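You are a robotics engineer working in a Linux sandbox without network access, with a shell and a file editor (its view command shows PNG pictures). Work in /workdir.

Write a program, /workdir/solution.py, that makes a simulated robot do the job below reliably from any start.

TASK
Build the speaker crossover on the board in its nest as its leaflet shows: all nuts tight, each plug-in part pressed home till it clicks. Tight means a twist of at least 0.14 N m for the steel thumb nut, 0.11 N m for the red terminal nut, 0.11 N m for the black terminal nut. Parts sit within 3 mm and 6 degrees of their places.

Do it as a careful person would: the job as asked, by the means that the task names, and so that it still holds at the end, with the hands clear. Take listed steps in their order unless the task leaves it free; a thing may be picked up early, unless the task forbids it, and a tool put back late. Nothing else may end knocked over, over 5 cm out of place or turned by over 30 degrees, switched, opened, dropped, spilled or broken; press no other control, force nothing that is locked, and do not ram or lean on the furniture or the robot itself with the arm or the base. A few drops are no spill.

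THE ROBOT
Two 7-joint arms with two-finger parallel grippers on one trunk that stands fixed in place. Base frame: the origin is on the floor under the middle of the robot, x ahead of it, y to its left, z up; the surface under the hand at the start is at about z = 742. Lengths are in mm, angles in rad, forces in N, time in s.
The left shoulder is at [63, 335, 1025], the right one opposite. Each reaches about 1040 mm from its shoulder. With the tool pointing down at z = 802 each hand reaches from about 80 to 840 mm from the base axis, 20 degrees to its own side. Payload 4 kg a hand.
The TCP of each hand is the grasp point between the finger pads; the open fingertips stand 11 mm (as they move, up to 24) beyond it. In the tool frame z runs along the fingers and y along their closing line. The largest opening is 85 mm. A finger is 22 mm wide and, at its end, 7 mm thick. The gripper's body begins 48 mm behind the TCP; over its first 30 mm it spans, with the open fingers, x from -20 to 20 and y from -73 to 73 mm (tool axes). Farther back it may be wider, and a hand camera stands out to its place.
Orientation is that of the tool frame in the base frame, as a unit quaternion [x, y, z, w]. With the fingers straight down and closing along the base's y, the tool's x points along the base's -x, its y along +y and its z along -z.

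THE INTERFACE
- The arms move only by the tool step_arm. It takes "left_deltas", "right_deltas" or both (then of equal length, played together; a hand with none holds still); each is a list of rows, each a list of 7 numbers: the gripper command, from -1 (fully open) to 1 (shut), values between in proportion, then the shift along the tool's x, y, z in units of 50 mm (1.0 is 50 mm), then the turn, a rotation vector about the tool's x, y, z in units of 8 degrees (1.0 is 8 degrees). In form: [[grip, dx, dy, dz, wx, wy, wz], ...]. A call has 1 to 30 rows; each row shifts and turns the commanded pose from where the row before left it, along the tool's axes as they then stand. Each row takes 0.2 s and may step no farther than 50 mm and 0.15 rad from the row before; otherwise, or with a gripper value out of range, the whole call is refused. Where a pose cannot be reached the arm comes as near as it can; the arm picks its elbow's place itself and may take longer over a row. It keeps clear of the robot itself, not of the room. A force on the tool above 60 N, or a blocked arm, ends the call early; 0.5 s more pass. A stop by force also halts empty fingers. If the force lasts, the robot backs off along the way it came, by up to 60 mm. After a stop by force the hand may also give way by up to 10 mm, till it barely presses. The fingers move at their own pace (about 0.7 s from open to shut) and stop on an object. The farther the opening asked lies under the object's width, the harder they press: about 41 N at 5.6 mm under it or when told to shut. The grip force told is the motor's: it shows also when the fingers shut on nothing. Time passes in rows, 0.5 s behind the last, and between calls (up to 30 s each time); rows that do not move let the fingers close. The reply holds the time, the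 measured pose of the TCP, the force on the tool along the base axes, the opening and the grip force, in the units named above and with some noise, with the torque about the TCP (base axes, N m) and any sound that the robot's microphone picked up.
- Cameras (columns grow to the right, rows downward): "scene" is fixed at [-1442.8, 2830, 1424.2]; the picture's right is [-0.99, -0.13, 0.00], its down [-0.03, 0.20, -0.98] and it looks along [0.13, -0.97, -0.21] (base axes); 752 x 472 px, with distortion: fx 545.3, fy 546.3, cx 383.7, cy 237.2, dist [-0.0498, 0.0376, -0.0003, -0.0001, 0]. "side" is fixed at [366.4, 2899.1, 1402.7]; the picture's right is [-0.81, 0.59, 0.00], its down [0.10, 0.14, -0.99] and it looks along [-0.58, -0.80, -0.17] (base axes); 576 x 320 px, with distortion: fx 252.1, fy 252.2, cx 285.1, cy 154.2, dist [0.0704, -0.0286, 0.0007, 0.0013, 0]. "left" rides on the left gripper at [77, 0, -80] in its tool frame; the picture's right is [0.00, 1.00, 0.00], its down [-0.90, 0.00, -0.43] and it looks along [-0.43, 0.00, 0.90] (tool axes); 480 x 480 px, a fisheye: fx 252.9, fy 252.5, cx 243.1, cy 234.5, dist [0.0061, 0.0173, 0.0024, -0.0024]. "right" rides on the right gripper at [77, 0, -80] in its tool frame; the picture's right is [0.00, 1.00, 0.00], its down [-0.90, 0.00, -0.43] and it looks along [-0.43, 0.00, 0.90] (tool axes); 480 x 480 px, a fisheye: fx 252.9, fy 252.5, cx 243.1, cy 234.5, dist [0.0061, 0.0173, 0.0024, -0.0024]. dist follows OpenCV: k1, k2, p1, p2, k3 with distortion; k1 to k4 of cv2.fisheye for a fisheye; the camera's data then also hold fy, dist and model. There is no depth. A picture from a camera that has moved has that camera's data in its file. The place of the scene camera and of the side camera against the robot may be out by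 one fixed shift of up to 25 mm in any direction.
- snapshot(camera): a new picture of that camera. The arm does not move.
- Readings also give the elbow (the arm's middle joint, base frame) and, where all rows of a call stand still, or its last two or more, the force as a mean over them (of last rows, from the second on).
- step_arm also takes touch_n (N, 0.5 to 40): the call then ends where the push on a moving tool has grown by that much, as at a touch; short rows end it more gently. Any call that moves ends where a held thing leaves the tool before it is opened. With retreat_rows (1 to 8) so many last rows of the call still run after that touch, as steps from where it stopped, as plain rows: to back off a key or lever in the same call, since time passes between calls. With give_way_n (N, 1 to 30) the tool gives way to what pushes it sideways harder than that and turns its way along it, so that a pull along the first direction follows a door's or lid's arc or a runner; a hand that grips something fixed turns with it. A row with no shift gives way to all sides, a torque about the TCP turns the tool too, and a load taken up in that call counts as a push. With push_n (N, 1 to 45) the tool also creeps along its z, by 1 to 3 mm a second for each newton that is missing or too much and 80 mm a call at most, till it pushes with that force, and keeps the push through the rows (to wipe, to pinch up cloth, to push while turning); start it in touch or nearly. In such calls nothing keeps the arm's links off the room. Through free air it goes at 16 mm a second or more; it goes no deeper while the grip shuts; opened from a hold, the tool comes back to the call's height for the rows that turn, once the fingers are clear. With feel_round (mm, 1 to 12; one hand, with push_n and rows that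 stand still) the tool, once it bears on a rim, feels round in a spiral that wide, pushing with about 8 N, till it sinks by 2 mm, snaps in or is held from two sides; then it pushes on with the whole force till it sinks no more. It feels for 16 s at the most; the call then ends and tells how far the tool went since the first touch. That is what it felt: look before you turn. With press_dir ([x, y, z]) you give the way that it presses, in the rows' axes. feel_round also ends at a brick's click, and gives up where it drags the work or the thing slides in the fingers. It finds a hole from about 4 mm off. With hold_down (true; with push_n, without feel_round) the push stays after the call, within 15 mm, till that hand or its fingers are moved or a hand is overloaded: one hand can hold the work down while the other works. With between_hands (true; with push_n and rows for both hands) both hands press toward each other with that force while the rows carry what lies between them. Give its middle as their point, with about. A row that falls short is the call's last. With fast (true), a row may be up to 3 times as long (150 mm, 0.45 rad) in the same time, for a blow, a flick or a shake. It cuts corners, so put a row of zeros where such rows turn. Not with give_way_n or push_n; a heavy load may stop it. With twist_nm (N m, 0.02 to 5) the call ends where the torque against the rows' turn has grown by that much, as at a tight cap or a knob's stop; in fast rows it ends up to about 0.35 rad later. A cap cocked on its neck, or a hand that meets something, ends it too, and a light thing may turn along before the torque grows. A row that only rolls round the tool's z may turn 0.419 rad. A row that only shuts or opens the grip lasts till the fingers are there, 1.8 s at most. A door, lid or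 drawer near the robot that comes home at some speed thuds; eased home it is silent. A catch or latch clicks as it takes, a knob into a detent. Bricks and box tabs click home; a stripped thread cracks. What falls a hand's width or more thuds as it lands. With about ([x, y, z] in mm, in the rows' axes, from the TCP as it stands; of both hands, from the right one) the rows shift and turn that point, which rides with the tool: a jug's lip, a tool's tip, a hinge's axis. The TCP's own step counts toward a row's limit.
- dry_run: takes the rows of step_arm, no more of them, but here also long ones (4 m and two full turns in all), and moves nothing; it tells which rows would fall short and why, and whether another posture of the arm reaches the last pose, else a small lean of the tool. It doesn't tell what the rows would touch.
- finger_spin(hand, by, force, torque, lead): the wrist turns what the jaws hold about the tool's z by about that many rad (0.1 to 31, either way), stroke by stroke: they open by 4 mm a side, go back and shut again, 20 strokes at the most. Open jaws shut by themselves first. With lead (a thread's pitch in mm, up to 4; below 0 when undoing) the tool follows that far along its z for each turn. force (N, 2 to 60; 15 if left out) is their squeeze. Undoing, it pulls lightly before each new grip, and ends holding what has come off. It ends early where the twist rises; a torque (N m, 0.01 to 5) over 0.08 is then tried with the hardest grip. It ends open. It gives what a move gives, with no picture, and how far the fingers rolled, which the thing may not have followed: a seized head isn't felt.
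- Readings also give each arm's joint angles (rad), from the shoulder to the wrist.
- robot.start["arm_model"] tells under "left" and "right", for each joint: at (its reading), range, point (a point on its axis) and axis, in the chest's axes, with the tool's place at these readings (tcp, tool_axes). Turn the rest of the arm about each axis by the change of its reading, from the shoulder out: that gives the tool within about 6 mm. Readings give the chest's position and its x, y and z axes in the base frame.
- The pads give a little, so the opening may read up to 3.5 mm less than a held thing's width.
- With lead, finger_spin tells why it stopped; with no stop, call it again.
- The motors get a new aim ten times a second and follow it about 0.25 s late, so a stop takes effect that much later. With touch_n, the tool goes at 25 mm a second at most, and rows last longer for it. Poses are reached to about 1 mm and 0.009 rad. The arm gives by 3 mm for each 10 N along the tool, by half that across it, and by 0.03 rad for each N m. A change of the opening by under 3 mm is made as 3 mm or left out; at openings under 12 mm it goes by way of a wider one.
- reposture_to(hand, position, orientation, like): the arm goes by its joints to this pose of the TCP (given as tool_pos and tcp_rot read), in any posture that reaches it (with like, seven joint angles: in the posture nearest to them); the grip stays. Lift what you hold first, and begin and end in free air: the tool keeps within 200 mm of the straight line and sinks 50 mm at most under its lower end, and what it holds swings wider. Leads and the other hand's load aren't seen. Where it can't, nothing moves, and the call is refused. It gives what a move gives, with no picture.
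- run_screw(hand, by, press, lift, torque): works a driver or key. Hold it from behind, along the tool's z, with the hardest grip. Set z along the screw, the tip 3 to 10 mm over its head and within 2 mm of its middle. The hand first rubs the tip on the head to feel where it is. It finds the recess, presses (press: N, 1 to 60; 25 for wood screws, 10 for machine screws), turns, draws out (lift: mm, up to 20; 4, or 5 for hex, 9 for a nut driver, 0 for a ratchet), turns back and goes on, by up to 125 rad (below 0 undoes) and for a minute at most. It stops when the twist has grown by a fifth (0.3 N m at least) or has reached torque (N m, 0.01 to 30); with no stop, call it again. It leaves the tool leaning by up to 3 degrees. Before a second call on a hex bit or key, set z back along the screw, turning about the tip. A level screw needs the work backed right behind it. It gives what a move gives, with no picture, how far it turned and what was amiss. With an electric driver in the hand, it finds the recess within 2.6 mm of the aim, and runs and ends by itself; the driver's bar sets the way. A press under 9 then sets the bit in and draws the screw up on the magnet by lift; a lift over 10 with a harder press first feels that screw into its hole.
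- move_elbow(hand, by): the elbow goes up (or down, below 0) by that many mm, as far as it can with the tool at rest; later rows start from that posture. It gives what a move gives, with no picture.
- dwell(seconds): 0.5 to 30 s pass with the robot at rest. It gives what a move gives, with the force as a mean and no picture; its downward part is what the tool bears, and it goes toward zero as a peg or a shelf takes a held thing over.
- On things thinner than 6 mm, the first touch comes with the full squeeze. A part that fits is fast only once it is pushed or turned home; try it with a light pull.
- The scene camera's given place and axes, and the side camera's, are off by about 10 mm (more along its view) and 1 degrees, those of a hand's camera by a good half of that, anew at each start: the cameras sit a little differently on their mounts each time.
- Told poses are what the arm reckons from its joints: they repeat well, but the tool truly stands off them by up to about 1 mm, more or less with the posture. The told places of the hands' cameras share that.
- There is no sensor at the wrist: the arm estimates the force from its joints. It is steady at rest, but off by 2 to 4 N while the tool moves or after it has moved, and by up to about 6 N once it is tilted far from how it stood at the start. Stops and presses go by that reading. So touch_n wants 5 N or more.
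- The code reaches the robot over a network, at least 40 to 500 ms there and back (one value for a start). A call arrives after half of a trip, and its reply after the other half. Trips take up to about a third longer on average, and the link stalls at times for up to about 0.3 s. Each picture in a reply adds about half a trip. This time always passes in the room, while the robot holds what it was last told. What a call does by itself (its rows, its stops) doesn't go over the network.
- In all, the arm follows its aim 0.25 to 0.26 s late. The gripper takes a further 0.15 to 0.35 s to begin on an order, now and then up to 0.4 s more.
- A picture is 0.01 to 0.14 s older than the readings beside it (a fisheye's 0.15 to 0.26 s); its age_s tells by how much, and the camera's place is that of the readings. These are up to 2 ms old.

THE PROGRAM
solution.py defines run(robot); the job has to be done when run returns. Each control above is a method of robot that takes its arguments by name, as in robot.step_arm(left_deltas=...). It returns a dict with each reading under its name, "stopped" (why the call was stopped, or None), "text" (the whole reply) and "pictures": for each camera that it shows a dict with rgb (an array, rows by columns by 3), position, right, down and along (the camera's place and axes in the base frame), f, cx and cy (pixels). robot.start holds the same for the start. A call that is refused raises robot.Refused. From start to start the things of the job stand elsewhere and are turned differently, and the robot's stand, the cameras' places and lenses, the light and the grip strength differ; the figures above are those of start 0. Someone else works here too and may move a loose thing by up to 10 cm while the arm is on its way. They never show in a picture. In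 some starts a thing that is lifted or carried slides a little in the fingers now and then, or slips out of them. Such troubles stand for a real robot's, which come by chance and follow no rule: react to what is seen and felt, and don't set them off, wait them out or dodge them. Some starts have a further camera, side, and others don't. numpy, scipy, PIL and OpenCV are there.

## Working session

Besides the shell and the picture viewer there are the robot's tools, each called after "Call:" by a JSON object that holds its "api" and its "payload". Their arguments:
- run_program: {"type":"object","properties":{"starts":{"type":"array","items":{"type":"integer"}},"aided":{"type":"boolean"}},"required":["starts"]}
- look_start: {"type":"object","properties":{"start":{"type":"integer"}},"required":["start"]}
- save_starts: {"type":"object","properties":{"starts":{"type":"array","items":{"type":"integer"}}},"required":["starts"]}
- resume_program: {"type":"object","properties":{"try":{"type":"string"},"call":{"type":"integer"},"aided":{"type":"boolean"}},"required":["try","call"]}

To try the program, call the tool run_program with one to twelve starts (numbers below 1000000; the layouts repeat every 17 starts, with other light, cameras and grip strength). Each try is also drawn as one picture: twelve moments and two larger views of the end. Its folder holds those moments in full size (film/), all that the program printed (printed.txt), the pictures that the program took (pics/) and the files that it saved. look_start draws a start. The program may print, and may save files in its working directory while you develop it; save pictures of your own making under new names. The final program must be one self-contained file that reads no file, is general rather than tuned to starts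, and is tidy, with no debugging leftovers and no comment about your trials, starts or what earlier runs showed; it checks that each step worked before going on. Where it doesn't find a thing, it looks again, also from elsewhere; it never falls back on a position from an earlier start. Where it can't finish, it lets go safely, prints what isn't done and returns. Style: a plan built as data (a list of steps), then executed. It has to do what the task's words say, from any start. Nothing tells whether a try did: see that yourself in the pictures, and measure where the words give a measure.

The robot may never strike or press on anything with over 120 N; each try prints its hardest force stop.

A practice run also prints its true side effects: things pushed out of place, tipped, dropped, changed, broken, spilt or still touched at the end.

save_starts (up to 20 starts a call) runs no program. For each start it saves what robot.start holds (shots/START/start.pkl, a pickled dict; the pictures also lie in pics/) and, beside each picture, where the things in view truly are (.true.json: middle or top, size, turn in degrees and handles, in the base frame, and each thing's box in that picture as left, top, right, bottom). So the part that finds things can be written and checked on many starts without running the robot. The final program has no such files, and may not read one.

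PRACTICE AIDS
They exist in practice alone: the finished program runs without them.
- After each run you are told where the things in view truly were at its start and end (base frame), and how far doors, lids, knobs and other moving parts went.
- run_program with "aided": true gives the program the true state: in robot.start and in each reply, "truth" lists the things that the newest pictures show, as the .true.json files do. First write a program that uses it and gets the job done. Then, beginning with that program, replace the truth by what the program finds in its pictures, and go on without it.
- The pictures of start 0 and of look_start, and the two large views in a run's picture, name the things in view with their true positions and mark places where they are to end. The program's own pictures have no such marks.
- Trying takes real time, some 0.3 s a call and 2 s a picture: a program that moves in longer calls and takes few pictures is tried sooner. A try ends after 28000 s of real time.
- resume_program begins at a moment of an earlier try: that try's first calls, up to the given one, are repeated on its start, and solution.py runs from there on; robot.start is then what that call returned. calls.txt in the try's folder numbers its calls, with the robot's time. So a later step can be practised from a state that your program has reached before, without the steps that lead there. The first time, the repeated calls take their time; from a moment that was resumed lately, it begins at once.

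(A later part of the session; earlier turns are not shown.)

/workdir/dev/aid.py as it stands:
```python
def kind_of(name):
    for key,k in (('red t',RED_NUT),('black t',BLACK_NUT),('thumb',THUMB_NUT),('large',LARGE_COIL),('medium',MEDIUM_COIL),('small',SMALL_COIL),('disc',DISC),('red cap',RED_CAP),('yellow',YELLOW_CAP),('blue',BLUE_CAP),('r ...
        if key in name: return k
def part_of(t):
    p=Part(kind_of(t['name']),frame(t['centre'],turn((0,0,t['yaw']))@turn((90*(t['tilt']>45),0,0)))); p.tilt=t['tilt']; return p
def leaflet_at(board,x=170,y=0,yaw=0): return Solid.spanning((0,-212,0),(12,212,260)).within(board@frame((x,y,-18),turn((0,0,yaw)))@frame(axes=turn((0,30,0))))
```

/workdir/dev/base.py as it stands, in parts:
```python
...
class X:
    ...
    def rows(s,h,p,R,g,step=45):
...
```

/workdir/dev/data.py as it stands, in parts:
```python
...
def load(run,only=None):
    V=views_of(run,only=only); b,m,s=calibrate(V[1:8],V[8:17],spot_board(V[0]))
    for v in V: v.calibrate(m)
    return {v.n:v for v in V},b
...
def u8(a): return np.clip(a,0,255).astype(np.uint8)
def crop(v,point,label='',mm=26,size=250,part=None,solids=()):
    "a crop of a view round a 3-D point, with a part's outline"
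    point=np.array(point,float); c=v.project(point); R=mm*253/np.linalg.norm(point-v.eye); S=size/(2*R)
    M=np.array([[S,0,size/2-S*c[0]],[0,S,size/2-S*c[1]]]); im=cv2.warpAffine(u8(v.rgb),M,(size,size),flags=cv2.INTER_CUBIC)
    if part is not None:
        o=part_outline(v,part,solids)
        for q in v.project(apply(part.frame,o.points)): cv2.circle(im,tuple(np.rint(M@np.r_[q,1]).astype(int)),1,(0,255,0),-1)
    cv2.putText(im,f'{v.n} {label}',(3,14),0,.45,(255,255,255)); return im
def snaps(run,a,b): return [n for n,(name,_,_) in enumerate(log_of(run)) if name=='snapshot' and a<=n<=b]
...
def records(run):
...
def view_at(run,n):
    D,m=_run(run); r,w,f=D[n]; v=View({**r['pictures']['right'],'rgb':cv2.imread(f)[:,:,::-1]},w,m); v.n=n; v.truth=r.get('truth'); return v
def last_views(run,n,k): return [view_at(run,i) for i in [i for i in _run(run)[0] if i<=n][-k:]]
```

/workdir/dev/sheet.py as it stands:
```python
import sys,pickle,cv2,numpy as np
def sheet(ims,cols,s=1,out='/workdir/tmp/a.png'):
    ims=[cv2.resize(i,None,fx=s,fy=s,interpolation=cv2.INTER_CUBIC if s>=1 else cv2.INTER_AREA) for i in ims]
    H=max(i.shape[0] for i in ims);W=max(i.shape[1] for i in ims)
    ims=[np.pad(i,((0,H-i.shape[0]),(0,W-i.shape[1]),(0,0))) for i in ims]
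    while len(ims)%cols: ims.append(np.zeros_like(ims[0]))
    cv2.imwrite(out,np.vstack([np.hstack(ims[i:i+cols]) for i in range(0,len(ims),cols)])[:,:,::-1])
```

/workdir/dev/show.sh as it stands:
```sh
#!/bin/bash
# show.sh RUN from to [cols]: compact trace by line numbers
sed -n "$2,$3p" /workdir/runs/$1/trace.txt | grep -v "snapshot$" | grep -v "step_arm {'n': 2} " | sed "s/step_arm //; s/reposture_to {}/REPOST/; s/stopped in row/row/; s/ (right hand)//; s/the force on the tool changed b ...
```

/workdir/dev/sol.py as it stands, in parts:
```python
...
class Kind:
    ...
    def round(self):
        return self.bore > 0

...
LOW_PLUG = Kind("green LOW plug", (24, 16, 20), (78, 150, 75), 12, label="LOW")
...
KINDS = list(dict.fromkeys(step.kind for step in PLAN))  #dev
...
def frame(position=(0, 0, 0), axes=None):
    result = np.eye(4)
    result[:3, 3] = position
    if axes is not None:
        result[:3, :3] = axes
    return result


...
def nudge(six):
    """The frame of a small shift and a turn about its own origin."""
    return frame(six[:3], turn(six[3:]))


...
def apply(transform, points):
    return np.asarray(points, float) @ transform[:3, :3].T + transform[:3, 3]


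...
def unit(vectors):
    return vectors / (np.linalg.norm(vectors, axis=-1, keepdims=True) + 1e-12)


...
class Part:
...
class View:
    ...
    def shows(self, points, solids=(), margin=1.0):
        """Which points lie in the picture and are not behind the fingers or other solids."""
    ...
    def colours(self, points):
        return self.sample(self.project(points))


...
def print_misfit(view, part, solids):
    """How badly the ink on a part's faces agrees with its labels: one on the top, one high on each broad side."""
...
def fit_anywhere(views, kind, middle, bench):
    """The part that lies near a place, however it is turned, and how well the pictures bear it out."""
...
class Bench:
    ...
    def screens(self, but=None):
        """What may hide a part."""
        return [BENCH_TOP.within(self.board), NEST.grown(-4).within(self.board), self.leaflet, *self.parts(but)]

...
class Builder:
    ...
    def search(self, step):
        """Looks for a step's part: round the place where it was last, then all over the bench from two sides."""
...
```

```bash
cd /workdir; dev/show.sh 015_start568 1567 1685 200
```

```text
   inspected green LOW plug [ 420.59 -775.27  750.21] <green LOW plug [ 420.6 -775.1  750.1] top=[ 0.54 -0.84  0.01] x=91 []> 0.97 [0.87 0.76 0.  ]
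   move <green LOW plug [ 420.6 -775.1  752.3] top=[ 0.54 -0.84  0.  ] x=91 []> 16 [-0.89  0.78  0.    1.29 -0.    1.07 -0.11] [-0.92  0.68  0.    1.49 -0.    0.97  0.26]
#1239 t2964.3 {n: 1} [369.0,-775.3,800.2] F[1.3,1.1,0.6] wid=31.6 gri=0.1  
#1240 t2970.0 REPOST [420.7,-775.2,864.1] F[1.0,2.0,0.6] wid=31.6 gri=0.0  
   see <green LOW plug [ 422.2 -775.9  752.3] top=[ 0.49 -0.87  0.  ] x=87 []> 0.57 [ 0.   -1.01  1.52 -3.31 -0.    0.  ]
#1243 t2972.5 {n: 3} [419.5,-775.0,813.0] F[0.1,1.0,0.6] wid=31.6 gri=0.2  
#1244 t2974.8 {n: 8,touch_n: 12} [421.1,-776.0,775.5] F[1.9,0.2,1.1] wid=31.6 gri=0.0  
   see <green LOW plug [ 421.8 -777.   752.2] top=[ 0.54 -0.84  0.  ] x=91 []> 0.93 [-0.02 -0.01  2.23  0.52 -0.    0.  ]
#1247 t2977.3 {n: 4,touch_n: 8} [422.2,-776.7,768.4] F[1.9,-0.2,0.8] wid=31.6 gri=0.0  
#1248 t2978.7 {n: 1} [422.0,-776.7,768.4] F[1.9,-0.3,1.7] wid=16.0 gri=45.8  
   backwards -0.09 False
#1249 t2979.9 {n: 3} [421.3,-776.4,801.2] F[1.7,0.7,-0.4] wid=16.0 gri=46.4  
#1250 t2981.8 REPOST [380.2,-745.6,800.9] F[1.3,0.8,0.9] wid=16.0 gri=45.9  
#1251 t2984.4 {n: 10,touch_n: 8} [380.7,-744.6,772.1] F[2.5,0.7,0.5] wid=16.0 gri=46.5  
#1252 t2986.6 {n: 7,touch_n: 6} [381.1,-745.6,768.5] F[1.6,0.6,0.6] wid=16.0 gri=45.8 row 7: TOUCH 
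#1253 t2987.8 {n: 1} [381.1,-745.6,768.5] F[1.8,0.6,0.5] wid=31.6 gri=0.0  
   see <green LOW plug [ 380.  -746.4  752.2] top=[ 0.79 -0.61  0.  ] x=54 []> 0.74 [-0.02  1.21 -0.52 -0.26 -0.01  0.36]
#1256 t2990.9 {n: 7} [379.9,-745.5,864.5] F[1.1,0.6,0.0] wid=31.6 gri=0.0  
   move <green LOW plug [ 380.  -746.4  752.2] top=[ 0.79 -0.61  0.  ] x=54 []> 16 [-0.85  1.19  0.    0.57  0.11  1.93  0.21] [-0.49  1.18  0.    0.95  0.73  1.75 -2.41]
#1257 t2992.1 {n: 1} [380.1,-745.7,864.2] F[1.6,0.6,0.1] wid=31.6 gri=0.0  
#1258 t2995.7 REPOST [392.0,-755.5,860.2] F[1.3,1.0,0.6] wid=31.6 gri=0.0  
   see <green LOW plug [ 379.3 -746.3  752.2] top=[ 0.8 -0.6  0. ] x=54 []> 0.69 [-0.    0.33 -0.65  0.4  -0.    0.  ]
#1261 t2998.1 {n: 3} [391.0,-755.0,813.7] F[0.5,0.9,0.8] wid=31.6 gri=0.0  
#1262 t3000.3 {n: 8,touch_n: 12} [390.9,-754.6,775.8] F[0.4,1.2,0.2] wid=31.6 gri=0.0  
   see <green LOW plug [ 379.7 -745.2  752.3] top=[ 0.72 -0.69  0.  ] x=48 []> 0.69 [ 0.03 -1.09 -0.29 -6.79 -0.    0.  ]
#1265 t3002.9 {n: 4,touch_n: 8} [390.7,-755.6,769.7] F[0.2,1.5,0.2] wid=31.6 gri=0.0  
#1266 t3004.2 {n: 1} [390.7,-755.6,769.7] F[0.3,1.5,0.1] wid=16.0 gri=45.9  
   backwards -0.26 False
#1267 t3005.4 {n: 3} [390.3,-755.4,801.4] F[-0.3,1.2,-0.6] wid=16.0 gri=45.5  
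#1268 t3008.1 REPOST [392.9,-753.4,799.5] F[1.3,1.9,-0.5] wid=16.0 gri=46.1  
#1269 t3010.6 REPOST [395.1,-750.0,798.5] F[1.2,0.9,0.3] wid=16.0 gri=45.8  
#1270 t3013.2 REPOST [395.4,-745.1,798.3] F[0.4,1.1,0.7] wid=16.0 gri=45.9  
#1271 t3016.0 REPOST [396.5,-738.7,797.3] F[0.8,1.9,-0.2] wid=16.0 gri=46.1  
#1272 t3018.6 {n: 10,touch_n: 8} [395.9,-738.2,768.7] F[0.1,1.7,-0.5] wid=16.0 gri=45.8  
#1273 t3020.2 {n: 7,touch_n: 6} [397.0,-738.6,768.1] F[0.2,1.7,0.3] wid=16.0 gri=46.0 row 5: TOUCH 
#1274 t3021.9 {n: 6,touch_n: 6} [396.3,-739.0,767.9] F[0.5,1.9,-0.2] wid=16.0 gri=45.9 row 5: TOUCH 
#1275 t3023.1 {n: 1} [396.3,-739.0,767.9] F[0.5,1.9,-0.1] wid=31.6 gri=0.1  
   see <green LOW plug [ 378.9 -746.6  750.3] top=[0. 0. 1.] x=22 []> 0.52 [-1.47 -0.38 -0.1   0.17 -0.28 -0.37]
#1278 t3025.9 {n: 6} [396.0,-738.5,853.2] F[0.2,1.5,0.0] wid=31.6 gri=0.1  
   move <green LOW plug [ 380.1 -745.7  750.4] top=[0. 0. 1.] x=22 []> 16 [-0.92  0.68  0.    1.49 -0.    0.97  1.31] None
#1279 t3026.8 {n: 1} [395.9,-738.6,852.8] F[0.3,1.5,-0.2] wid=31.6 gri=0.0  
#1280 t3038.2 REPOST [380.4,-745.2,863.6] F[0.7,1.9,0.2] wid=31.6 gri=0.0  
   see <green LOW plug [ 377.7 -747.3  750.3] top=[0. 0. 1.] x=21 []> 0.6 [-2.83 -0.51 -0.12  0.17 -0.28 -0.93]
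#1283 t3040.5 {n: 3} [377.5,-748.0,818.0] F[0.8,1.0,-0.4] wid=31.6 gri=0.1  
#1284 t3042.9 {n: 8,touch_n: 12} [377.4,-747.5,779.2] F[1.7,1.2,1.1] wid=31.6 gri=0.0  
   see <green LOW plug [ 375.6 -747.8  750.2] top=[0. 0. 1.] x=21 []> 0.74 [-2.14  0.22 -0.01  0.   -0.   -0.41]
#1287 t3045.5 {n: 4,touch_n: 8} [375.7,-746.8,772.7] F[1.3,0.5,0.5] wid=31.6 gri=0.1  
#1288 t3046.9 {n: 1} [375.6,-747.1,772.7] F[1.3,0.3,0.6] wid=16.0 gri=45.5  
   backwards 0.12 True
#1290 t3049.9 REPOST [411.0,-709.6,806.7] F[1.0,0.8,1.0] wid=16.0 gri=45.6  
#1291 t3051.1 REPOST [446.8,-670.9,808.0] F[0.7,1.0,0.1] wid=16.0 gri=46.2  
#1292 t3052.2 REPOST [483.3,-631.6,819.6] F[1.2,-0.1,0.1] wid=16.0 gri=45.7  
#1293 t3053.5 REPOST [520.3,-593.2,831.6] F[1.1,1.0,-0.1] wid=16.0 gri=45.6  
#1294 t3054.7 REPOST [556.2,-554.7,832.6] F[0.7,1.2,-0.4] wid=16.0 gri=45.1  
   hold 0.78 0.2 6.89 1.0
   TROUBLE the green LOW plug has slid in the fingers
#1298 t3059.7 {n: 4} [556.3,-552.7,863.6] F[0.9,0.7,0.9] wid=16.0 gri=45.5  
#1299 t3060.9 REPOST [553.1,-500.9,853.4] F[1.3,0.4,0.8] wid=16.0 gri=45.9  
#1300 t3061.9 REPOST [550.4,-449.7,854.3] F[0.7,1.3,0.9] wid=16.0 gri=45.6  
#1301 t3063.0 REPOST [548.0,-399.3,854.7] F[1.8,-0.2,0.2] wid=16.0 gri=46.3  
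#1302 t3064.1 REPOST [545.6,-347.2,845.0] F[1.9,0.4,0.5] wid=16.0 gri=45.6  
#1303 t3065.2 REPOST [543.1,-297.0,835.3] F[2.9,0.9,-0.2] wid=16.0 gri=46.3  
#1304 t3067.1 REPOST [540.7,-245.4,807.0] F[1.1,-0.3,0.0] wid=16.0 gri=45.7  
#1305 t3069.6 {n: 10,touch_n: 8} [539.4,-244.7,778.5] F[1.9,0.4,0.4] wid=16.0 gri=45.8  
#1306 t3071.6 {n: 7,touch_n: 6} [540.0,-243.8,774.5] F[-0.5,0.4,4.1] wid=16.0 gri=46.2  
#1307 t3073.4 {n: 4,touch_n: 6} [540.2,-244.1,774.5] F[1.0,0.9,0.0] wid=16.0 gri=45.9 row 4: TOUCH 
#1308 t3074.8 {n: 1} [540.2,-244.1,774.5] F[0.9,0.9,-0.3] wid=31.6 gri=0.0  
   see <green LOW plug [ 539.5 -243.8  752.3] top=[0. 0. 1.] x=-90 []> 0.79 [-0.52 -0.69  0.01  0.08  0.07 -0.44]
#1311 t3077.7 {n: 6} [540.0,-243.7,864.3] F[1.4,1.8,-0.3] wid=31.6 gri=0.1  
   move <green LOW plug [ 539.5 -243.8  752.3] top=[0. 0. 1.] x=-90 []> 16 [ 0.18  0.61  0.    1.63 -0.    0.9   1.39] None
#1312 t3078.5 {n: 1} [540.2,-243.6,864.1] F[1.4,2.0,0.1] wid=31.6 gri=0.0  
#1313 t3079.4 REPOST [539.6,-244.2,865.3] F[1.5,1.4,0.0] wid=31.6 gri=0.1  
   see <green LOW plug [ 539.4 -244.6  752.3] top=[0. 0. 1.] x=-92 []> 0.79 [ 0.81 -0.09 -0.    0.    0.   -1.28]
#1316 t3081.7 {n: 3} [539.1,-244.0,818.6] F[2.0,1.8,0.9] wid=31.6 gri=0.1  
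#1317 t3083.9 {n: 8,touch_n: 12} [539.4,-244.3,782.3] F[2.1,1.5,0.9] wid=31.6 gri=0.1  
   see <green LOW plug [ 539.4 -244.1  752.2] top=[0. 0. 1.] x=-90 []> 0.71 [-0.58 -0.   -0.01  0.    0.    1.71]
#1320 t3086.6 {n: 5,touch_n: 8} [539.6,-244.9,773.9] F[1.4,1.9,1.0] wid=31.6 gri=0.1  
#1321 t3087.8 {n: 1} [539.5,-244.9,774.0] F[1.1,2.0,1.3] wid=16.0 gri=46.1  
   backwards 0.05 True
#1322 t3089.1 {n: 3} [539.5,-245.0,806.1] F[2.0,0.3,0.5] wid=16.0 gri=45.8  
#1323 t3091.5 REPOST [542.5,-307.5,848.0] F[2.8,2.0,-0.3] wid=16.0 gri=45.9  
#1324 t3093.7 REPOST [545.4,-369.1,849.3] F[1.1,1.6,-0.7] wid=16.0 gri=45.9  
#1325 t3095.9 REPOST [548.7,-430.3,849.9] F[-0.1,-0.2,0.4] wid=16.0 gri=45.7  
#1326 t3098.2 REPOST [552.9,-492.0,851.5] F[1.9,1.4,0.1] wid=16.0 gri=45.7  
#1327 t3100.4 REPOST [556.1,-554.1,812.4] F[0.1,2.1,0.1] wid=16.0 gri=46.0  
#1328 t3101.2 {n: 1} [556.6,-553.0,812.3] F[0.1,1.8,0.1] wid=16.0 gri=45.4  
   hold 0.43 0.26 9.53 0.73
   TROUBLE the green LOW plug has slid in the fingers
#1331 t3103.7 {n: 4} [556.2,-552.5,864.2] F[1.2,1.6,-0.7] wid=16.0 gri=45.0  
#1332 t3105.1 REPOST [552.6,-490.8,853.0] F[0.4,0.0,1.2] wid=16.0 gri=45.8  
#1333 t3106.2 REPOST [550.0,-430.2,861.4] F[1.6,0.8,-0.1] wid=16.0 gri=45.3  
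```

```bash
cd /workdir; dev/show.sh 015_start568 2155 2216 220; cat dev/data.py
```

```text
#1719 t3789.5 {n: 7,touch_n: 6} [441.1,-523.2,769.3] F[1.1,0.3,0.5] wid=18.0 gri=45.6 row 7: TOUCH 
#1720 t3790.8 {n: 1} [441.1,-523.2,769.3] F[1.1,0.2,-0.1] wid=33.6 gri=0.1  
   see <white resistor [ 440.  -549.5  757.3] top=[-0.  0.  1.] x=-2 []> 0.86 [-0.22 -3.8  -0.17  0.42  0.1  -0.39] ERR [1.  0.5 0.3]
#1723 t3793.8 {n: 6} [440.2,-523.2,854.9] F[1.4,0.6,-0.4] wid=33.6 gri=0.1  
   move <white resistor [ 440.  -549.5  757.3] top=[-0.  0.  1.] x=-2 []> 12 [-0.53  0.52  0.    1.8  -0.    0.81  0.48] None
#1724 t3795.0 {n: 1} [440.3,-523.2,854.7] F[1.2,0.7,-0.6] wid=27.6 gri=0.2  
#1725 t3805.0 REPOST [439.8,-549.1,864.4] F[1.7,-0.9,-0.1] wid=27.6 gri=0.0  
   see <white resistor [ 440.  -550.3  757.3] top=[-0.  0.  1.] x=-5 []> 0.95 [ 0.08 -0.79  0.    0.    0.   -2.13] ERR [ 1.  -0.3  0.3]
#1728 t3807.3 {n: 3} [439.9,-550.2,820.5] F[1.1,-0.3,-0.1] wid=27.6 gri=0.1  
#1729 t3809.5 {n: 8,touch_n: 12} [440.1,-550.1,783.0] F[0.7,-0.8,0.3] wid=27.6 gri=0.1  
   see <white resistor [ 441.3 -550.2  757.3] top=[-0.  0.  1.] x=-6 []> 0.83 [ 1.3   0.17 -0.    0.    0.   -1.22] ERR [ 2.3 -0.2  0.3]
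#1732 t3812.0 {n: 4,touch_n: 8} [441.4,-550.7,775.3] F[0.9,0.0,-1.1] wid=27.6 gri=0.1  
#1733 t3813.2 {n: 1} [441.4,-550.7,775.3] F[0.8,-0.1,-0.9] wid=12.0 gri=45.4  
   backwards -0.25 True
#1734 t3814.3 {n: 3} [441.5,-550.7,808.0] F[0.4,0.6,0.3] wid=12.0 gri=46.3  
#1735 t3816.9 REPOST [479.9,-527.8,811.2] F[2.2,0.5,-0.1] wid=12.0 gri=45.8  
#1736 t3819.3 REPOST [518.9,-505.7,833.6] F[0.5,0.7,-0.8] wid=12.0 gri=45.8  
#1737 t3821.7 REPOST [556.4,-482.5,835.7] F[1.7,0.3,0.5] wid=12.0 gri=46.1  
   TROUBLE the arm did not get there ()
#1739 t3823.8 {n: 3} [556.2,-484.5,854.7] F[1.2,0.7,-0.2] wid=12.0 gri=45.6  
#1740 t3824.6 {n: 1} [556.8,-483.2,865.1] F[0.9,0.6,0.2] wid=12.0 gri=45.5  
#1741 t3825.8 REPOST [552.2,-423.7,861.4] F[1.3,0.7,0.1] wid=12.0 gri=45.9  
#1742 t3826.9 REPOST [548.3,-364.0,847.6] F[1.1,-0.6,0.6] wid=12.0 gri=45.7  
#1743 t3828.1 REPOST [544.3,-304.5,832.7] F[1.2,-0.6,-0.3] wid=12.0 gri=45.6  
#1744 t3829.9 REPOST [540.7,-246.1,809.2] F[0.9,0.5,-0.2] wid=12.0 gri=46.2  
#1745 t3832.5 {n: 10,touch_n: 8} [539.1,-244.6,781.5] F[1.9,0.8,0.7] wid=12.0 gri=45.5  
#1746 t3835.0 {n: 8,touch_n: 6} [540.1,-245.1,777.4] F[2.2,1.0,1.5] wid=12.0 gri=46.0 row 8: TOUCH 
#1747 t3836.4 {n: 1} [540.1,-245.1,777.3] F[2.5,1.2,1.0] wid=27.6 gri=0.1  
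   see <white resistor [ 539.5 -244.5  759.2] top=[-0. -0.  1.] x=-91 []> 0.79 [-0.4  -0.65 -0.02  0.   -0.11 -1.41] ERR [0.5 0.5 0.2]
#1750 t3840.1 {n: 6} [539.3,-244.1,863.4] F[0.3,0.2,1.0] wid=27.6 gri=0.2  
   move <white resistor [ 539.5 -244.5  759.2] top=[-0. -0.  1.] x=-91 []> 12 [ 0.17  0.61  0.    1.63 -0.    0.9   1.37] None
#1751 t3840.9 {n: 1} [539.4,-244.2,863.5] F[0.3,0.1,0.8] wid=27.6 gri=0.0  
#1752 t3850.5 REPOST [539.5,-244.4,864.1] F[1.3,-0.2,0.6] wid=27.6 gri=0.0  
   see <white resistor [ 539.3 -244.5  759.3] top=[ 0. -0.  1.] x=-89 []> 0.95 [-0.02 -0.13  0.03 -0.   -0.    2.07] ERR [0.3 0.5 0.3]
#1755 t3852.8 {n: 3} [539.4,-244.5,822.2] F[1.6,0.4,0.9] wid=27.6 gri=0.0  
#1756 t3855.0 {n: 8,touch_n: 12} [538.8,-244.5,785.0] F[1.2,0.4,-0.9] wid=27.6 gri=0.0  
   see <white resistor [ 539.5 -244.7  759.3] top=[ 0. -0.  1.] x=-90 []> 0.98 [ 0.22  0.14 -0.01  0.   -0.   -0.1 ] ERR [0.5 0.3 0.3]
#1759 t3857.5 {n: 4,touch_n: 8} [539.7,-244.7,778.0] F[1.2,-0.2,0.1] wid=27.6 gri=0.0  
#1760 t3858.9 {n: 1} [539.7,-244.8,777.9] F[1.2,-0.3,0.1] wid=12.0 gri=45.6  
   backwards -0.38 True
#1761 t3860.1 {n: 3} [539.5,-245.3,810.0] F[2.0,1.2,-0.5] wid=12.0 gri=45.7  
#1762 t3861.4 REPOST [543.3,-304.5,851.5] F[1.4,1.5,0.9] wid=12.0 gri=45.9  
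#1763 t3862.5 REPOST [547.4,-364.2,852.7] F[1.1,0.8,-0.9] wid=12.0 gri=45.8  
#1764 t3863.6 REPOST [551.7,-423.3,853.6] F[0.8,0.1,0.6] wid=12.0 gri=45.7  
#1765 t3865.5 REPOST [556.5,-482.3,846.3] F[0.6,0.1,0.0] wid=12.0 gri=46.0  
#1766 t3866.7 {n: 3} [556.9,-483.8,824.9] F[-2.2,0.9,15.9] wid=12.0 gri=45.9  
   TROUBLE the arm did not get there ()
#1767 t3868.0 {n: 3} [556.5,-484.0,855.1] F[1.5,-0.9,-1.5] wid=12.0 gri=45.8  
#1768 t3868.8 {n: 1} [556.2,-483.9,864.4] F[0.5,-0.5,0.1] wid=12.0 gri=45.7  
import sys;sys.path.insert(0,'/workdir/dev')
from sol import *; import sol, pickle,time,glob,json
from sheet import sheet
np.set_printoptions(precision=2,suppress=True,linewidth=170)
def log_of(run):
    L=[]
    with open(f'/workdir/runs/{run}/log.pkl','rb') as f:
        while True:
            try: L.append(pickle.load(f))
            except Exception: break
    return L[0] if isinstance(L[0],list) else L
def views_of(run,me=np.eye(4),only=None):
    V=[];w=85; pics=iter(sorted(glob.glob(f'/workdir/runs/{run}/pics/*_right.png'),key=lambda p:int(p.split('/')[-1].split('_')[0]))[1:])
    for n,(name,kw,r) in enumerate(log_of(run)):
        w=r.get('right_width',w)
        if name=='snapshot':
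            f=next(pics,None); p=r['pictures']['right']
            if only is not None and n not in only and len(V)>=17: continue
            if 'rgb' not in p: p['rgb']=cv2.imread(f)[:,:,::-1]
            v=View(p,w,me); v.n=n; v.truth=r.get('truth'); V.append(v)
    return V
def load(run,only=None):
    V=views_of(run,only=only); b,m,s=calibrate(V[1:8],V[8:17],spot_board(V[0]))
    for v in V: v.calibrate(m)
    return {v.n:v for v in V},b
exec(open('/workdir/dev/aid.py').read())
def truth(i):
    seen={}
    for f in glob.glob(f'/workdir/shots/{i%17}/pics/*.true.json'):
        for t in json.load(open(f))['things']: seen[(t['name'],tuple(t['centre']))]=t
    return list(seen.values())
def u8(a): return np.clip(a,0,255).astype(np.uint8)
def crop(v,point,label='',mm=26,size=250,part=None,solids=()):
    "a crop of a view round a 3-D point, with a part's outline"
    point=np.array(point,float); c=v.project(point); R=mm*253/np.linalg.norm(point-v.eye); S=size/(2*R)
    M=np.array([[S,0,size/2-S*c[0]],[0,S,size/2-S*c[1]]]); im=cv2.warpAffine(u8(v.rgb),M,(size,size),flags=cv2.INTER_CUBIC)
    if part is not None:
        o=part_outline(v,part,solids)
        for q in v.project(apply(part.frame,o.points)): cv2.circle(im,tuple(np.rint(M@np.r_[q,1]).astype(int)),1,(0,255,0),-1)
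    cv2.putText(im,f'{v.n} {label}',(3,14),0,.45,(255,255,255)); return im
def snaps(run,a,b): return [n for n,(name,_,_) in enumerate(log_of(run)) if name=='snapshot' and a<=n<=b]
def layout(i):
    "(chain, bench) of layout i as surveyed"
    st,b,m,lf,F=pickle.load(open('/workdir/dev/layouts.pkl','rb'))[i]
    bench=Bench(b); bench.leaflet=Solid(lf,LEAFLET.half); bench.loose=[Part([k for k in KINDS if k.name==n][0],fr) for n,fr in F]
    return Chain(st),bench
def records(run):
    "the (call, what, kind, args, bench) records of searches and inspections"
    out=[]; K={k.name:k for k in KINDS}
    with open(f'/workdir/runs/{run}/bench.pkl','rb') as f:
        while True:
            try: n,what,kind,args,b,lf,loose,done=pickle.load(f)
            except EOFError: break
            bench=Bench(b); bench.leaflet=Solid(lf,LEAFLET.half); bench.loose=[Part(K[k],fr) for k,fr in loose]; bench.done=[PLAN[i] for i in done]
            out.append((n,what,K[kind],args,bench))
    return out
import functools,os
@functools.cache
def _run(run):
    L=log_of(run); f=f'/workdir/runs/{run}/cal.pkl'
    if not os.path.exists(f):
        V=views_of(run,only=[]); pickle.dump(calibrate(V[1:8],V[8:17],spot_board(V[0])),open(f,'wb'))
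    pics=sorted(glob.glob(f'/workdir/runs/{run}/pics/*_right.png'),key=lambda p:int(p.split('/')[-1].split('_')[0]))[1:]
    S=[n for n,l in enumerate(L) if l[0]=='snapshot']
    return {n:(L[n][2],L[n-1][2].get('right_width',85),p) for n,p in zip(S,pics)},pickle.load(open(f,'rb'))[1]
def view_at(run,n):
    D,m=_run(run); r,w,f=D[n]; v=View({**r['pictures']['right'],'rgb':cv2.imread(f)[:,:,::-1]},w,m); v.n=n; v.truth=r.get('truth'); return v
def last_views(run,n,k): return [view_at(run,i) for i in [i for i in _run(run)[0] if i<=n][-k:]]
```

```bash
cd /workdir; cat > tmp/a1.py <<'EOF'
import sys;sys.path.insert(0,'/workdir/dev')
from data import *
run='015_start568'
R=[r for r in records(run) if r[1]=='inspected' and r[2] is LOW_PLUG]
n,what,kind,args,bench=R[0]
V=last_views(run,n,5)
part,merit=fit_anywhere(V,kind,args[0],bench); print(part,merit)
for p,m in sorted(fit_anywhere.results,key=lambda r:-r[1])[:12]: print(p,round(m,2))
best=max(fit_anywhere.results,key=lambda r:r[1])[0]
for a in range(0,360,90):
    c=Part(kind,best.frame@nudge((0,0,0,0,a,0))); print(a,c,[round(print_misfit(v,c,bench.screens()[1:]),3) for v in V])
ims=[crop(v,part.frame[:3,3],mm=24) for v in V]
ims+=[crop(view_at(run,i),(376,-747.8,750),mm=24) for i in snaps(run,1275,1287)]+[crop(view_at(run,i),(539.4,-244.6,752),mm=24) for i in snaps(run,1314,1320)]
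cv2.imwrite('tmp/a.png',np.vstack([np.hstack(ims[:5]),np.hstack(ims[5:10])])[:,:,::-1])
EOF
python3 tmp/a1.py
```

```text
<green LOW plug [ 420.6 -775.1  750.1] top=[ 0.54 -0.84  0.01] x=91 []> 0.9666666666666667
<green LOW plug [ 420.6 -775.1  750.1] top=[-0.    0.01  1.  ] x=122 [0.87 0.76 0.  ]> 0.97
<green LOW plug [ 420.6 -775.1  750.1] top=[-0.    0.01  1.  ] x=-58 [0.87 0.76 0.  ]> 0.97
<green LOW plug [ 420.6 -775.1  750.1] top=[-0.    0.01  1.  ] x=-58 [0.87 0.76 0.  ]> 0.97
<green LOW plug [ 420.6 -775.1  750.1] top=[-0.    0.01  1.  ] x=-58 [0.87 0.76 0.  ]> 0.97
<green LOW plug [ 420.6 -775.1  750.1] top=[-0.    0.01  1.  ] x=-58 [0.87 0.76 0.  ]> 0.97
<green LOW plug [ 420.6 -775.1  750.1] top=[-0.    0.01  1.  ] x=-58 [0.87 0.76 0.  ]> 0.97
<green LOW plug [ 420.6 -775.1  750.1] top=[-0.    0.01  1.  ] x=122 [0.87 0.76 0.  ]> 0.97
<green LOW plug [ 420.6 -775.1  750.1] top=[-0.    0.01  1.  ] x=-58 [0.87 0.76 0.  ]> 0.97
<green LOW plug [ 420.6 -775.2  750.1] top=[-0.    0.01  1.  ] x=122 [0.87 0.76 0.  ]> 0.97
<green LOW plug [ 420.6 -775.1  750.1] top=[-0.    0.01  1.  ] x=122 [0.87 0.76 0.  ]> 0.97
<green LOW plug [ 420.6 -775.1  750.1] top=[-0.    0.01  1.  ] x=122 [0.87 0.76 0.  ]> 0.97
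<green LOW plug [ 420.6 -775.1  750.1] top=[-0.    0.01  1.  ] x=122 [0.87 0.76 0.  ]> 0.97
0 <green LOW plug [ 420.6 -775.1  750.1] top=[-0.    0.01  1.  ] x=122 []> [np.float64(0.005), np.float64(0.03), np.float64(0.003), np.float64(0.034), np.float64(0.057)]
90 <green LOW plug [ 420.6 -775.1  750.1] top=[-0.54  0.84 -0.01] x=-89 []> [np.float64(-0.159), 0.0, np.float64(-0.081), np.float64(0.027), 0.0]
180 <green LOW plug [ 420.6 -775.1  750.1] top=[ 0.   -0.01 -1.  ] x=-58 []> [np.float64(-0.171), 0.0, np.float64(-0.169), 0.0, 0.0]
270 <green LOW plug [ 420.6 -775.1  750.1] top=[ 0.54 -0.84  0.01] x=91 []> [np.float64(-0.109), np.float64(-0.149), np.float64(-0.157), 0.0, 0.0]
```

View /workdir/tmp/a.png

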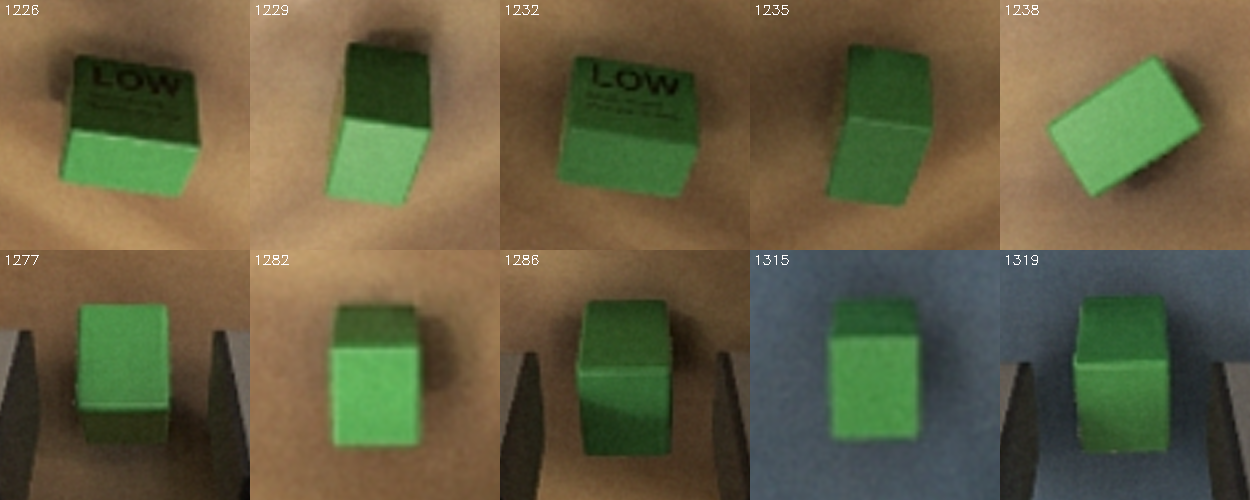

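```bash
cd /workdir; ls runs | sed 's/_start.*//' | uniq -c; cat > tmp/insp_data.py <<'EOF'
import sys;sys.path.insert(0,'/workdir/dev')
from data import *
import re
out=[]
for d in sorted(glob.glob('runs/01[35]_start*')):
    run=d.split('/')[1]
    if not os.path.exists(d+'/bench.pkl'): continue
    lines=[l for l in open(d+'/trace.txt') if l.startswith('   inspected')]
    R=[r for r in records(run) if r[1]=='inspected']
    assert len(R)==len(lines),(run,len(R),len(lines))
    for (n,what,kind,args,bench),l in zip(R,lines):
        merit=float(re.search(r'> ([-\d.]+) ',l).group(1))
        if kind.round or merit<0.5: continue
        V=last_views(run,n,5)
        part,m=fit_anywhere(V,kind,args[0],bench); best=max(fit_anywhere.results,key=lambda r:r[1])[0]
        T=[t for t in (V[-1].truth or []) if kind_of(t['name']) is kind and np.linalg.norm(np.array(t['centre'])-best.frame[:3,3])<6]
        for v in V: v.rgb=v.rgb.astype(np.float16)
        out.append((run,n,kind.name,V,best.frame,part.frame,m,[(p.frame,mm) for p,mm in fit_anywhere.results],[(s.frame,s.half,s.round) for s in bench.screens()[1:]],T))
        print(run,n,kind.name,round(m,2),T[:1],flush=True)
pickle.dump(out,open('tmp/insp.pkl','wb'))
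EOF
cat dev/aid.py; timeout 570 python3 tmp/insp_data.py | cut -c1-200 | tail -70
```

```text
      1 002
      1 003
      1 004
      1 005
     12 006
      1 007
      1 008
     12 009
     12 010
     12 011
     12 012
     12 013
     12 014
     12 015
def kind_of(name):
    for key,k in (('red t',RED_NUT),('black t',BLACK_NUT),('thumb',THUMB_NUT),('large',LARGE_COIL),('medium',MEDIUM_COIL),('small',SMALL_COIL),('disc',DISC),('red cap',RED_CAP),('yellow',YELLOW_CAP),('blue',BLUE_CAP),('resis',RESISTOR),('fuse',FUSE),('green',LOW_PLUG),('orange',HIGH_PLUG)):
        if key in name: return k
def part_of(t):
    p=Part(kind_of(t['name']),frame(t['centre'],turn((0,0,t['yaw']))@turn((90*(t['tilt']>45),0,0)))); p.tilt=t['tilt']; return p
def leaflet_at(board,x=170,y=0,yaw=0): return Solid.spanning((0,-212,0),(12,212,260)).within(board@frame((x,y,-18),turn((0,0,yaw)))@frame(axes=turn((0,30,0))))
013_start537 626 blue capacitor 0.98 [{'name': 'blue capacitor', 'centre': [400.0, -737.0, 747.0], 'size': [25.0, 14.0, 22.0], 'yaw': -89.0, 'tilt': 90, 'foot_top_z': [740.0, 754.0]}]
013_start537 714 blue capacitor 0.72 [{'name': 'blue capacitor', 'centre': [401.0, -449.0, 747.0], 'size': [25.0, 14.0, 22.0], 'yaw': 7.0, 'tilt': 90, 'foot_top_z': [740.0, 754.0]}]
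013_start537 790 blue capacitor 0.95 [{'name': 'blue capacitor', 'centre': [592.0, -252.0, 749.0], 'size': [25.0, 14.0, 22.0], 'yaw': 159.0, 'tilt': 90, 'foot_top_z': [742.0, 756.0]}]
013_start537 843 blue capacitor 0.97 [{'name': 'blue capacitor', 'centre': [510.0, -175.0, 749.0], 'size': [25.0, 14.0, 22.0], 'yaw': 159.0, 'tilt': 90, 'foot_top_z': [742.0, 756.0]}]
013_start537 893 blue capacitor 1.0 [{'name': 'blue capacitor', 'centre': [531.0, -164.0, 749.0], 'size': [25.0, 14.0, 22.0], 'yaw': -114.0, 'tilt': 90, 'foot_top_z': [742.0, 756.0]}]
013_start537 947 blue capacitor 1.0 [{'name': 'blue capacitor', 'centre': [464.0, -161.0, 754.0], 'size': [25.0, 14.0, 22.0], 'yaw': -167.0, 'tilt': 90, 'foot_top_z': [742.0, 767.0]}]
013_start537 1022 blue capacitor 0.87 [{'name': 'blue capacitor', 'centre': [546.0, -419.0, 776.0], 'size': [25.0, 14.0, 22.0], 'yaw': -118.0, 'tilt': 0, 'foot_top_z': [765.0, 787.0]}]
013_start537 1067 blue capacitor 0.84 [{'name': 'blue capacitor', 'centre': [552.0, -414.0, 774.0], 'size': [25.0, 14.0, 22.0], 'yaw': -119.0, 'tilt': 16, 'foot_top_z': [760.0, 789.0]}]
013_start537 1115 blue capacitor 1.02 [{'name': 'blue capacitor', 'centre': [501.0, -215.0, 749.0], 'size': [25.0, 14.0, 22.0], 'yaw': -141.0, 'tilt': 90, 'foot_top_z': [742.0, 756.0]}]
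013_start537 1163 blue capacitor 1.0 [{'name': 'blue capacitor', 'centre': [520.0, -125.0, 749.0], 'size': [25.0, 14.0, 22.0], 'yaw': 141.0, 'tilt': 90, 'foot_top_z': [742.0, 756.0]}]
013_start537 1265 yellow capacitor 1.07 [{'name': 'yellow capacitor', 'centre': [647.0, -819.0, 753.0], 'size': [32.0, 18.0, 26.0], 'yaw': -172.0, 'tilt': 180, 'foot_top_z': [740.0, 766.0]}]
013_start537 1553 orange HIGH plug 0.97 []
013_start537 1622 orange HIGH plug 0.98 []
013_start537 1672 orange HIGH plug 1.03 []
013_start537 1853 green LOW plug 0.76 []
013_start537 1900 green LOW plug 0.82 []
013_start537 1944 green LOW plug 0.84 []
013_start537 2168 white resistor 0.99 [{'name': 'white resistor', 'centre': [482.0, -727.0, 748.0], 'size': [18.0, 12.0, 34.0], 'yaw': -105.0, 'tilt': 90, 'foot_top_z': [742.0, 754.0]}]
013_start537 2304 white resistor 0.93 []
013_start537 2349 white resistor 0.98 []
013_start537 2394 white resistor 0.92 []
013_start538 824 blue capacitor 0.76 [{'name': 'blue capacitor', 'centre': [335.0, -718.0, 751.0], 'size': [25.0, 14.0, 22.0], 'yaw': 103.0, 'tilt': 0, 'foot_top_z': [740.0, 762.0]}]
013_start538 870 blue capacitor 0.95 [{'name': 'blue capacitor', 'centre': [367.0, -717.0, 747.0], 'size': [25.0, 14.0, 22.0], 'yaw': -67.0, 'tilt': 90, 'foot_top_z': [740.0, 754.0]}]
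013_start538 970 blue capacitor 0.96 [{'name': 'blue capacitor', 'centre': [323.0, -707.0, 747.0], 'size': [25.0, 14.0, 22.0], 'yaw': -89.0, 'tilt': 90, 'foot_top_z': [740.0, 754.0]}]
013_start538 1019 blue capacitor 1.02 [{'name': 'blue capacitor', 'centre': [375.0, -734.0, 747.0], 'size': [25.0, 14.0, 22.0], 'yaw': -111.0, 'tilt': 90, 'foot_top_z': [740.0, 754.0]}]
013_start538 1077 blue capacitor 0.71 [{'name': 'blue capacitor', 'centre': [345.0, -719.0, 751.0], 'size': [25.0, 14.0, 22.0], 'yaw': 100.0, 'tilt': 0, 'foot_top_z': [740.0, 762.0]}]
013_start538 1133 blue capacitor 0.84 [{'name': 'blue capacitor', 'centre': [528.0, -336.0, 773.0], 'size': [25.0, 14.0, 22.0], 'yaw': -76.0, 'tilt': 25, 'foot_top_z': [760.0, 786.0]}]
013_start538 1175 yellow capacitor 0.95 [{'name': 'yellow capacitor', 'centre': [375.0, -595.0, 749.0], 'size': [32.0, 18.0, 26.0], 'yaw': -122.0, 'tilt': 90, 'foot_top_z': [740.0, 758.0]}]
013_start538 1231 yellow capacitor 0.88 []
013_start538 1290 yellow capacitor 0.67 []
013_start538 1306 yellow capacitor 0.79 [{'name': 'yellow capacitor', 'centre': [409.0, -677.0, 753.0], 'size': [32.0, 18.0, 26.0], 'yaw': -95.0, 'tilt': 0, 'foot_top_z': [740.0, 766.0]}]
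013_start538 1431 red capacitor 0.87 [{'name': 'red capacitor', 'centre': [503.0, -221.0, 757.0], 'size': [40.0, 22.0, 30.0], 'yaw': -26.0, 'tilt': 0, 'foot_top_z': [742.0, 772.0]}]
013_start539 815 blue capacitor 0.94 [{'name': 'blue capacitor', 'centre': [543.0, -310.0, 749.0], 'size': [25.0, 14.0, 22.0], 'yaw': 2.0, 'tilt': 90, 'foot_top_z': [742.0, 756.0]}]
013_start539 1428 white resistor 0.8 [{'name': 'white resistor', 'centre': [394.0, -682.0, 746.0], 'size': [18.0, 12.0, 34.0], 'yaw': 81.0, 'tilt': 90, 'foot_top_z': [740.0, 752.0]}]
013_start539 1544 white resistor 0.81 [{'name': 'white resistor', 'centre': [365.0, -671.0, 746.0], 'size': [18.0, 12.0, 34.0], 'yaw': 64.0, 'tilt': 90, 'foot_top_z': [740.0, 752.0]}]
013_start539 1587 white resistor 0.82 [{'name': 'white resistor', 'centre': [364.0, -674.0, 746.0], 'size': [18.0, 12.0, 34.0], 'yaw': 62.0, 'tilt': 90, 'foot_top_z': [740.0, 752.0]}]
013_start541 751 yellow capacitor 0.95 [{'name': 'yellow capacitor', 'centre': [395.0, -643.0, 749.0], 'size': [32.0, 18.0, 26.0], 'yaw': -68.0, 'tilt': 90, 'foot_top_z': [740.0, 758.0]}]
013_start541 804 yellow capacitor 1.01 [{'name': 'yellow capacitor', 'centre': [385.0, -612.0, 749.0], 'size': [32.0, 18.0, 26.0], 'yaw': 49.0, 'tilt': 90, 'foot_top_z': [740.0, 758.0]}]
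013_start541 925 red capacitor 0.52 [{'name': 'red capacitor', 'centre': [389.0, -565.0, 751.0], 'size': [40.0, 22.0, 30.0], 'yaw': 164.0, 'tilt': 90, 'foot_top_z': [740.0, 762.0]}]
013_start541 996 red capacitor 0.99 [{'name': 'red capacitor', 'centre': [529.0, -384.0, 777.0], 'size': [40.0, 22.0, 30.0], 'yaw': -96.0, 'tilt': 15, 'foot_top_z': [760.0, 795.0]}]
013_start541 1115 red capacitor 0.89 [{'name': 'red capacitor', 'centre': [507.0, -167.0, 757.0], 'size': [40.0, 22.0, 30.0], 'yaw': 86.0, 'tilt': 0, 'foot_top_z': [742.0, 772.0]}]
013_start541 1218 orange HIGH plug 0.95 []
013_start541 1262 orange HIGH plug 0.94 []
013_start541 1396 green LOW plug 0.85 []
013_start542 868 yellow capacitor 0.73 []
013_start542 904 yellow capacitor 0.73 []
013_start542 940 yellow capacitor 0.76 []
013_start542 976 yellow capacitor 0.75 []
013_start542 1081 red capacitor 1.01 [{'name': 'red capacitor', 'centre': [401.0, -651.0, 751.0], 'size': [40.0, 22.0, 30.0], 'yaw': -136.0, 'tilt': 90, 'foot_top_z': [740.0, 762.0]}]
013_start542 1133 red capacitor 0.93 [{'name': 'red capacitor', 'centre': [405.0, -658.0, 751.0], 'size': [40.0, 22.0, 30.0], 'yaw': 21.0, 'tilt': 90, 'foot_top_z': [740.0, 762.0]}]
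013_start542 1253 orange HIGH plug 1.0 []
013_start542 1338 green LOW plug 1.0 [{'name': 'green terminal block', 'centre': [369.0, -662.0, 748.0], 'size': [24.0, 16.0, 20.0], 'yaw': -21.0, 'tilt': 90, 'foot_top_z': [740.0, 756.0]}]
013_start542 1436 pink fuse 0.95 [{'name': 'pink fuse', 'centre': [361.0, -810.0, 745.0], 'size': [20.0, 10.0, 20.0], 'yaw': -117.0, 'tilt': 90, 'foot_top_z': [740.0, 750.0]}]
013_start542 1502 pink fuse 1.0 [{'name': 'pink fuse', 'centre': [360.0, -717.0, 745.0], 'size': [20.0, 10.0, 20.0], 'yaw': 68.0, 'tilt': 90, 'foot_top_z': [740.0, 750.0]}]
013_start542 1761 white resistor 1.01 [{'name': 'white resistor', 'centre': [493.0, -266.0, 751.0], 'size': [18.0, 12.0, 34.0], 'yaw': 43.0, 'tilt': 90, 'foot_top_z': [742.0, 760.0]}]
013_start543 1993 blue capacitor 0.98 [{'name': 'blue capacitor', 'centre': [736.0, -584.0, 749.0], 'size': [25.0, 14.0, 22.0], 'yaw': -19.0, 'tilt': 90, 'foot_top_z': [742.0, 756.0]}]
013_start543 2086 blue capacitor 0.98 [{'name': 'blue capacitor', 'centre': [448.0, -602.0, 753.0], 'size': [25.0, 14.0, 22.0], 'yaw': -100.0, 'tilt': 14, 'foot_top_z': [740.0, 766.0]}]
013_start544 858 blue capacitor 1.0 [{'name': 'blue capacitor', 'centre': [738.0, -608.0, 749.0], 'size': [25.0, 14.0, 22.0], 'yaw': -32.0, 'tilt': 90, 'foot_top_z': [742.0, 756.0]}]
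013_start544 1130 orange HIGH plug 0.95 []
013_start544 1200 orange HIGH plug 0.93 []
013_start544 1318 green LOW plug 0.72 []
013_start544 1419 pink fuse 0.88 []
013_start544 1601 white resistor 0.96 []
013_start545 920 blue capacitor 0.96 [{'name': 'blue capacitor', 'centre': [348.0, -747.0, 747.0], 'size': [25.0, 14.0, 22.0], 'yaw': -152.0, 'tilt': 90, 'foot_top_z': [740.0, 754.0]}]
013_start545 964 blue capacitor 0.97 [{'name': 'blue capacitor', 'centre': [337.0, -731.0, 747.0], 'size': [25.0, 14.0, 22.0], 'yaw': 135.0, 'tilt': 90, 'foot_top_z': [740.0, 754.0]}]
013_start545 1050 blue capacitor 0.9 [{'name': 'blue capacitor', 'centre': [515.0, -648.0, 754.0], 'size': [25.0, 14.0, 22.0], 'yaw': -115.0, 'tilt': 90, 'foot_top_z': [742.0, 767.0]}]
013_start545 1118 blue capacitor 0.95 [{'name': 'blue capacitor', 'centre': [311.0, -702.0, 747.0], 'size': [25.0, 14.0, 22.0], 'yaw': -61.0, 'tilt': 90, 'foot_top_z': [740.0, 754.0]}]
013_start545 1194 blue capacitor 0.85 [{'name': 'blue capacitor', 'centre': [554.0, -402.0, 773.0], 'size': [25.0, 14.0, 22.0], 'yaw': -90.0, 'tilt': 12, 'foot_top_z': [760.0, 787.0]}]
013_start545 1280 blue capacitor 0.79 [{'name': 'blue capacitor', 'centre': [531.0, -352.0, 774.0], 'size': [25.0, 14.0, 22.0], 'yaw': 159.0, 'tilt': 14, 'foot_top_z': [760.0, 788.0]}]
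013_start545 1356 yellow capacitor 0.65 []
```

```bash
cd /workdir; ls -la tmp/insp.pkl; pgrep -af insp_data
```

```text
ls: cannot access 'tmp/insp.pkl': No such file or directory
```

```bash
cd /workdir; cat > tmp/insp_data.py <<'EOF'
import sys;sys.path.insert(0,'/workdir/dev')
from data import *
import re
half=int(sys.argv[1]); f=open(f'tmp/insp{half}.pkl','wb')
for d in sorted(glob.glob('runs/01[35]_start*'))[half::2]:
    run=d.split('/')[1]
    if not os.path.exists(d+'/bench.pkl'): continue
    lines=[l for l in open(d+'/trace.txt') if l.startswith('   inspected')]
    R=[r for r in records(run) if r[1]=='inspected']
    for (n,what,kind,args,bench),l in zip(R,lines):
        merit=float(re.search(r'> ([-\d.]+) ',l).group(1))
        if kind.round or merit<0.5: continue
        V=last_views(run,n,5)
        part,m=fit_anywhere(V,kind,args[0],bench); best=max(fit_anywhere.results,key=lambda r:r[1])[0]
        T=[t for t in (V[-1].truth or []) if kind_of(t['name']) is kind and np.linalg.norm(np.array(t['centre'])-best.frame[:3,3])<6]
        pickle.dump((run,n,kind.name,best.frame,part.frame,m,[(p.frame,mm) for p,mm in fit_anywhere.results],[(s.frame,s.half,s.round) for s in bench.screens()[1:]],T),f); f.flush()
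print('done')
EOF
export OMP_NUM_THREADS=1 OPENBLAS_NUM_THREADS=1; (nohup python3 tmp/insp_data.py 0 > tmp/i0.txt 2>&1 &) ; (nohup python3 tmp/insp_data.py 1 > tmp/i1.txt 2>&1 &) ; sleep 420; cat tmp/i0.txt tmp/i1.txt; ls -la tmp/insp?.pkl
```

```text
-rw-r--r-- 1 agent agent 579963 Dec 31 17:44 tmp/insp0.pkl
-rw-r--r-- 1 agent agent 615989 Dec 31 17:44 tmp/insp1.pkl
```

```bash
cd /workdir; cat > tmp/ins_lib.py <<'EOF'
import sys;sys.path.insert(0,'/workdir/dev')
from data import *
K={k.name:k for k in KINDS}
def stream(f):
    with open(f,'rb') as h:
        while True:
            try: yield pickle.load(h)
            except Exception: return
INS=sorted([r for i in (0,1) for r in stream(f'/workdir/tmp/insp{i}.pkl')],key=lambda r:r[:2])
def face(v,part,normal,across,up,S=3):
    k=part.kind; a,b=abs(across)@k.half,abs(up)@k.half
    u,w=np.meshgrid(np.linspace(-1,1,int(2*a*S)),np.linspace(1,-1,int(2*b*S)))
    pts=apply(part.frame,(normal+u[...,None]*across+w[...,None]*up)*k.half); c=pts.mean((0,1))
    return u8(v.colours(pts)),unit(v.eye-c)@part.frame[:3,:3]@normal,v.shows(pts).mean()
EOF
cat > tmp/a2.py <<'EOF'
exec(open('/workdir/tmp/ins_lib.py').read())
x,y,z=np.eye(3); rows=[]
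for kind in [k for k in KINDS if not k.round]:
    row=[]
    for run,n,nm,best,read,m,res,scr,T in [r for r in INS if r[2]==kind.name and r[5]>0.9][:7]:
        V=last_views(run,n,5); p=Part(kind,read)
        c=max([face(v,p,s*y,-s*x,z,4) for v in V for s in (1,-1)],key=lambda c:c[1]*(c[2]>0.95))
        im=np.zeros((140,170,3),np.uint8); im[:c[0].shape[0],:c[0].shape[1]]=c[0]; row.append(im)
    rows.append(np.hstack(row+[0*row[0]]*(7-len(row))))
cv2.imwrite('tmp/a.png',np.vstack(rows)[:,:,::-1]); print(len(INS))
EOF
python3 tmp/a2.py; cat tmp/i0.txt tmp/i1.txt
```

```text
152
```

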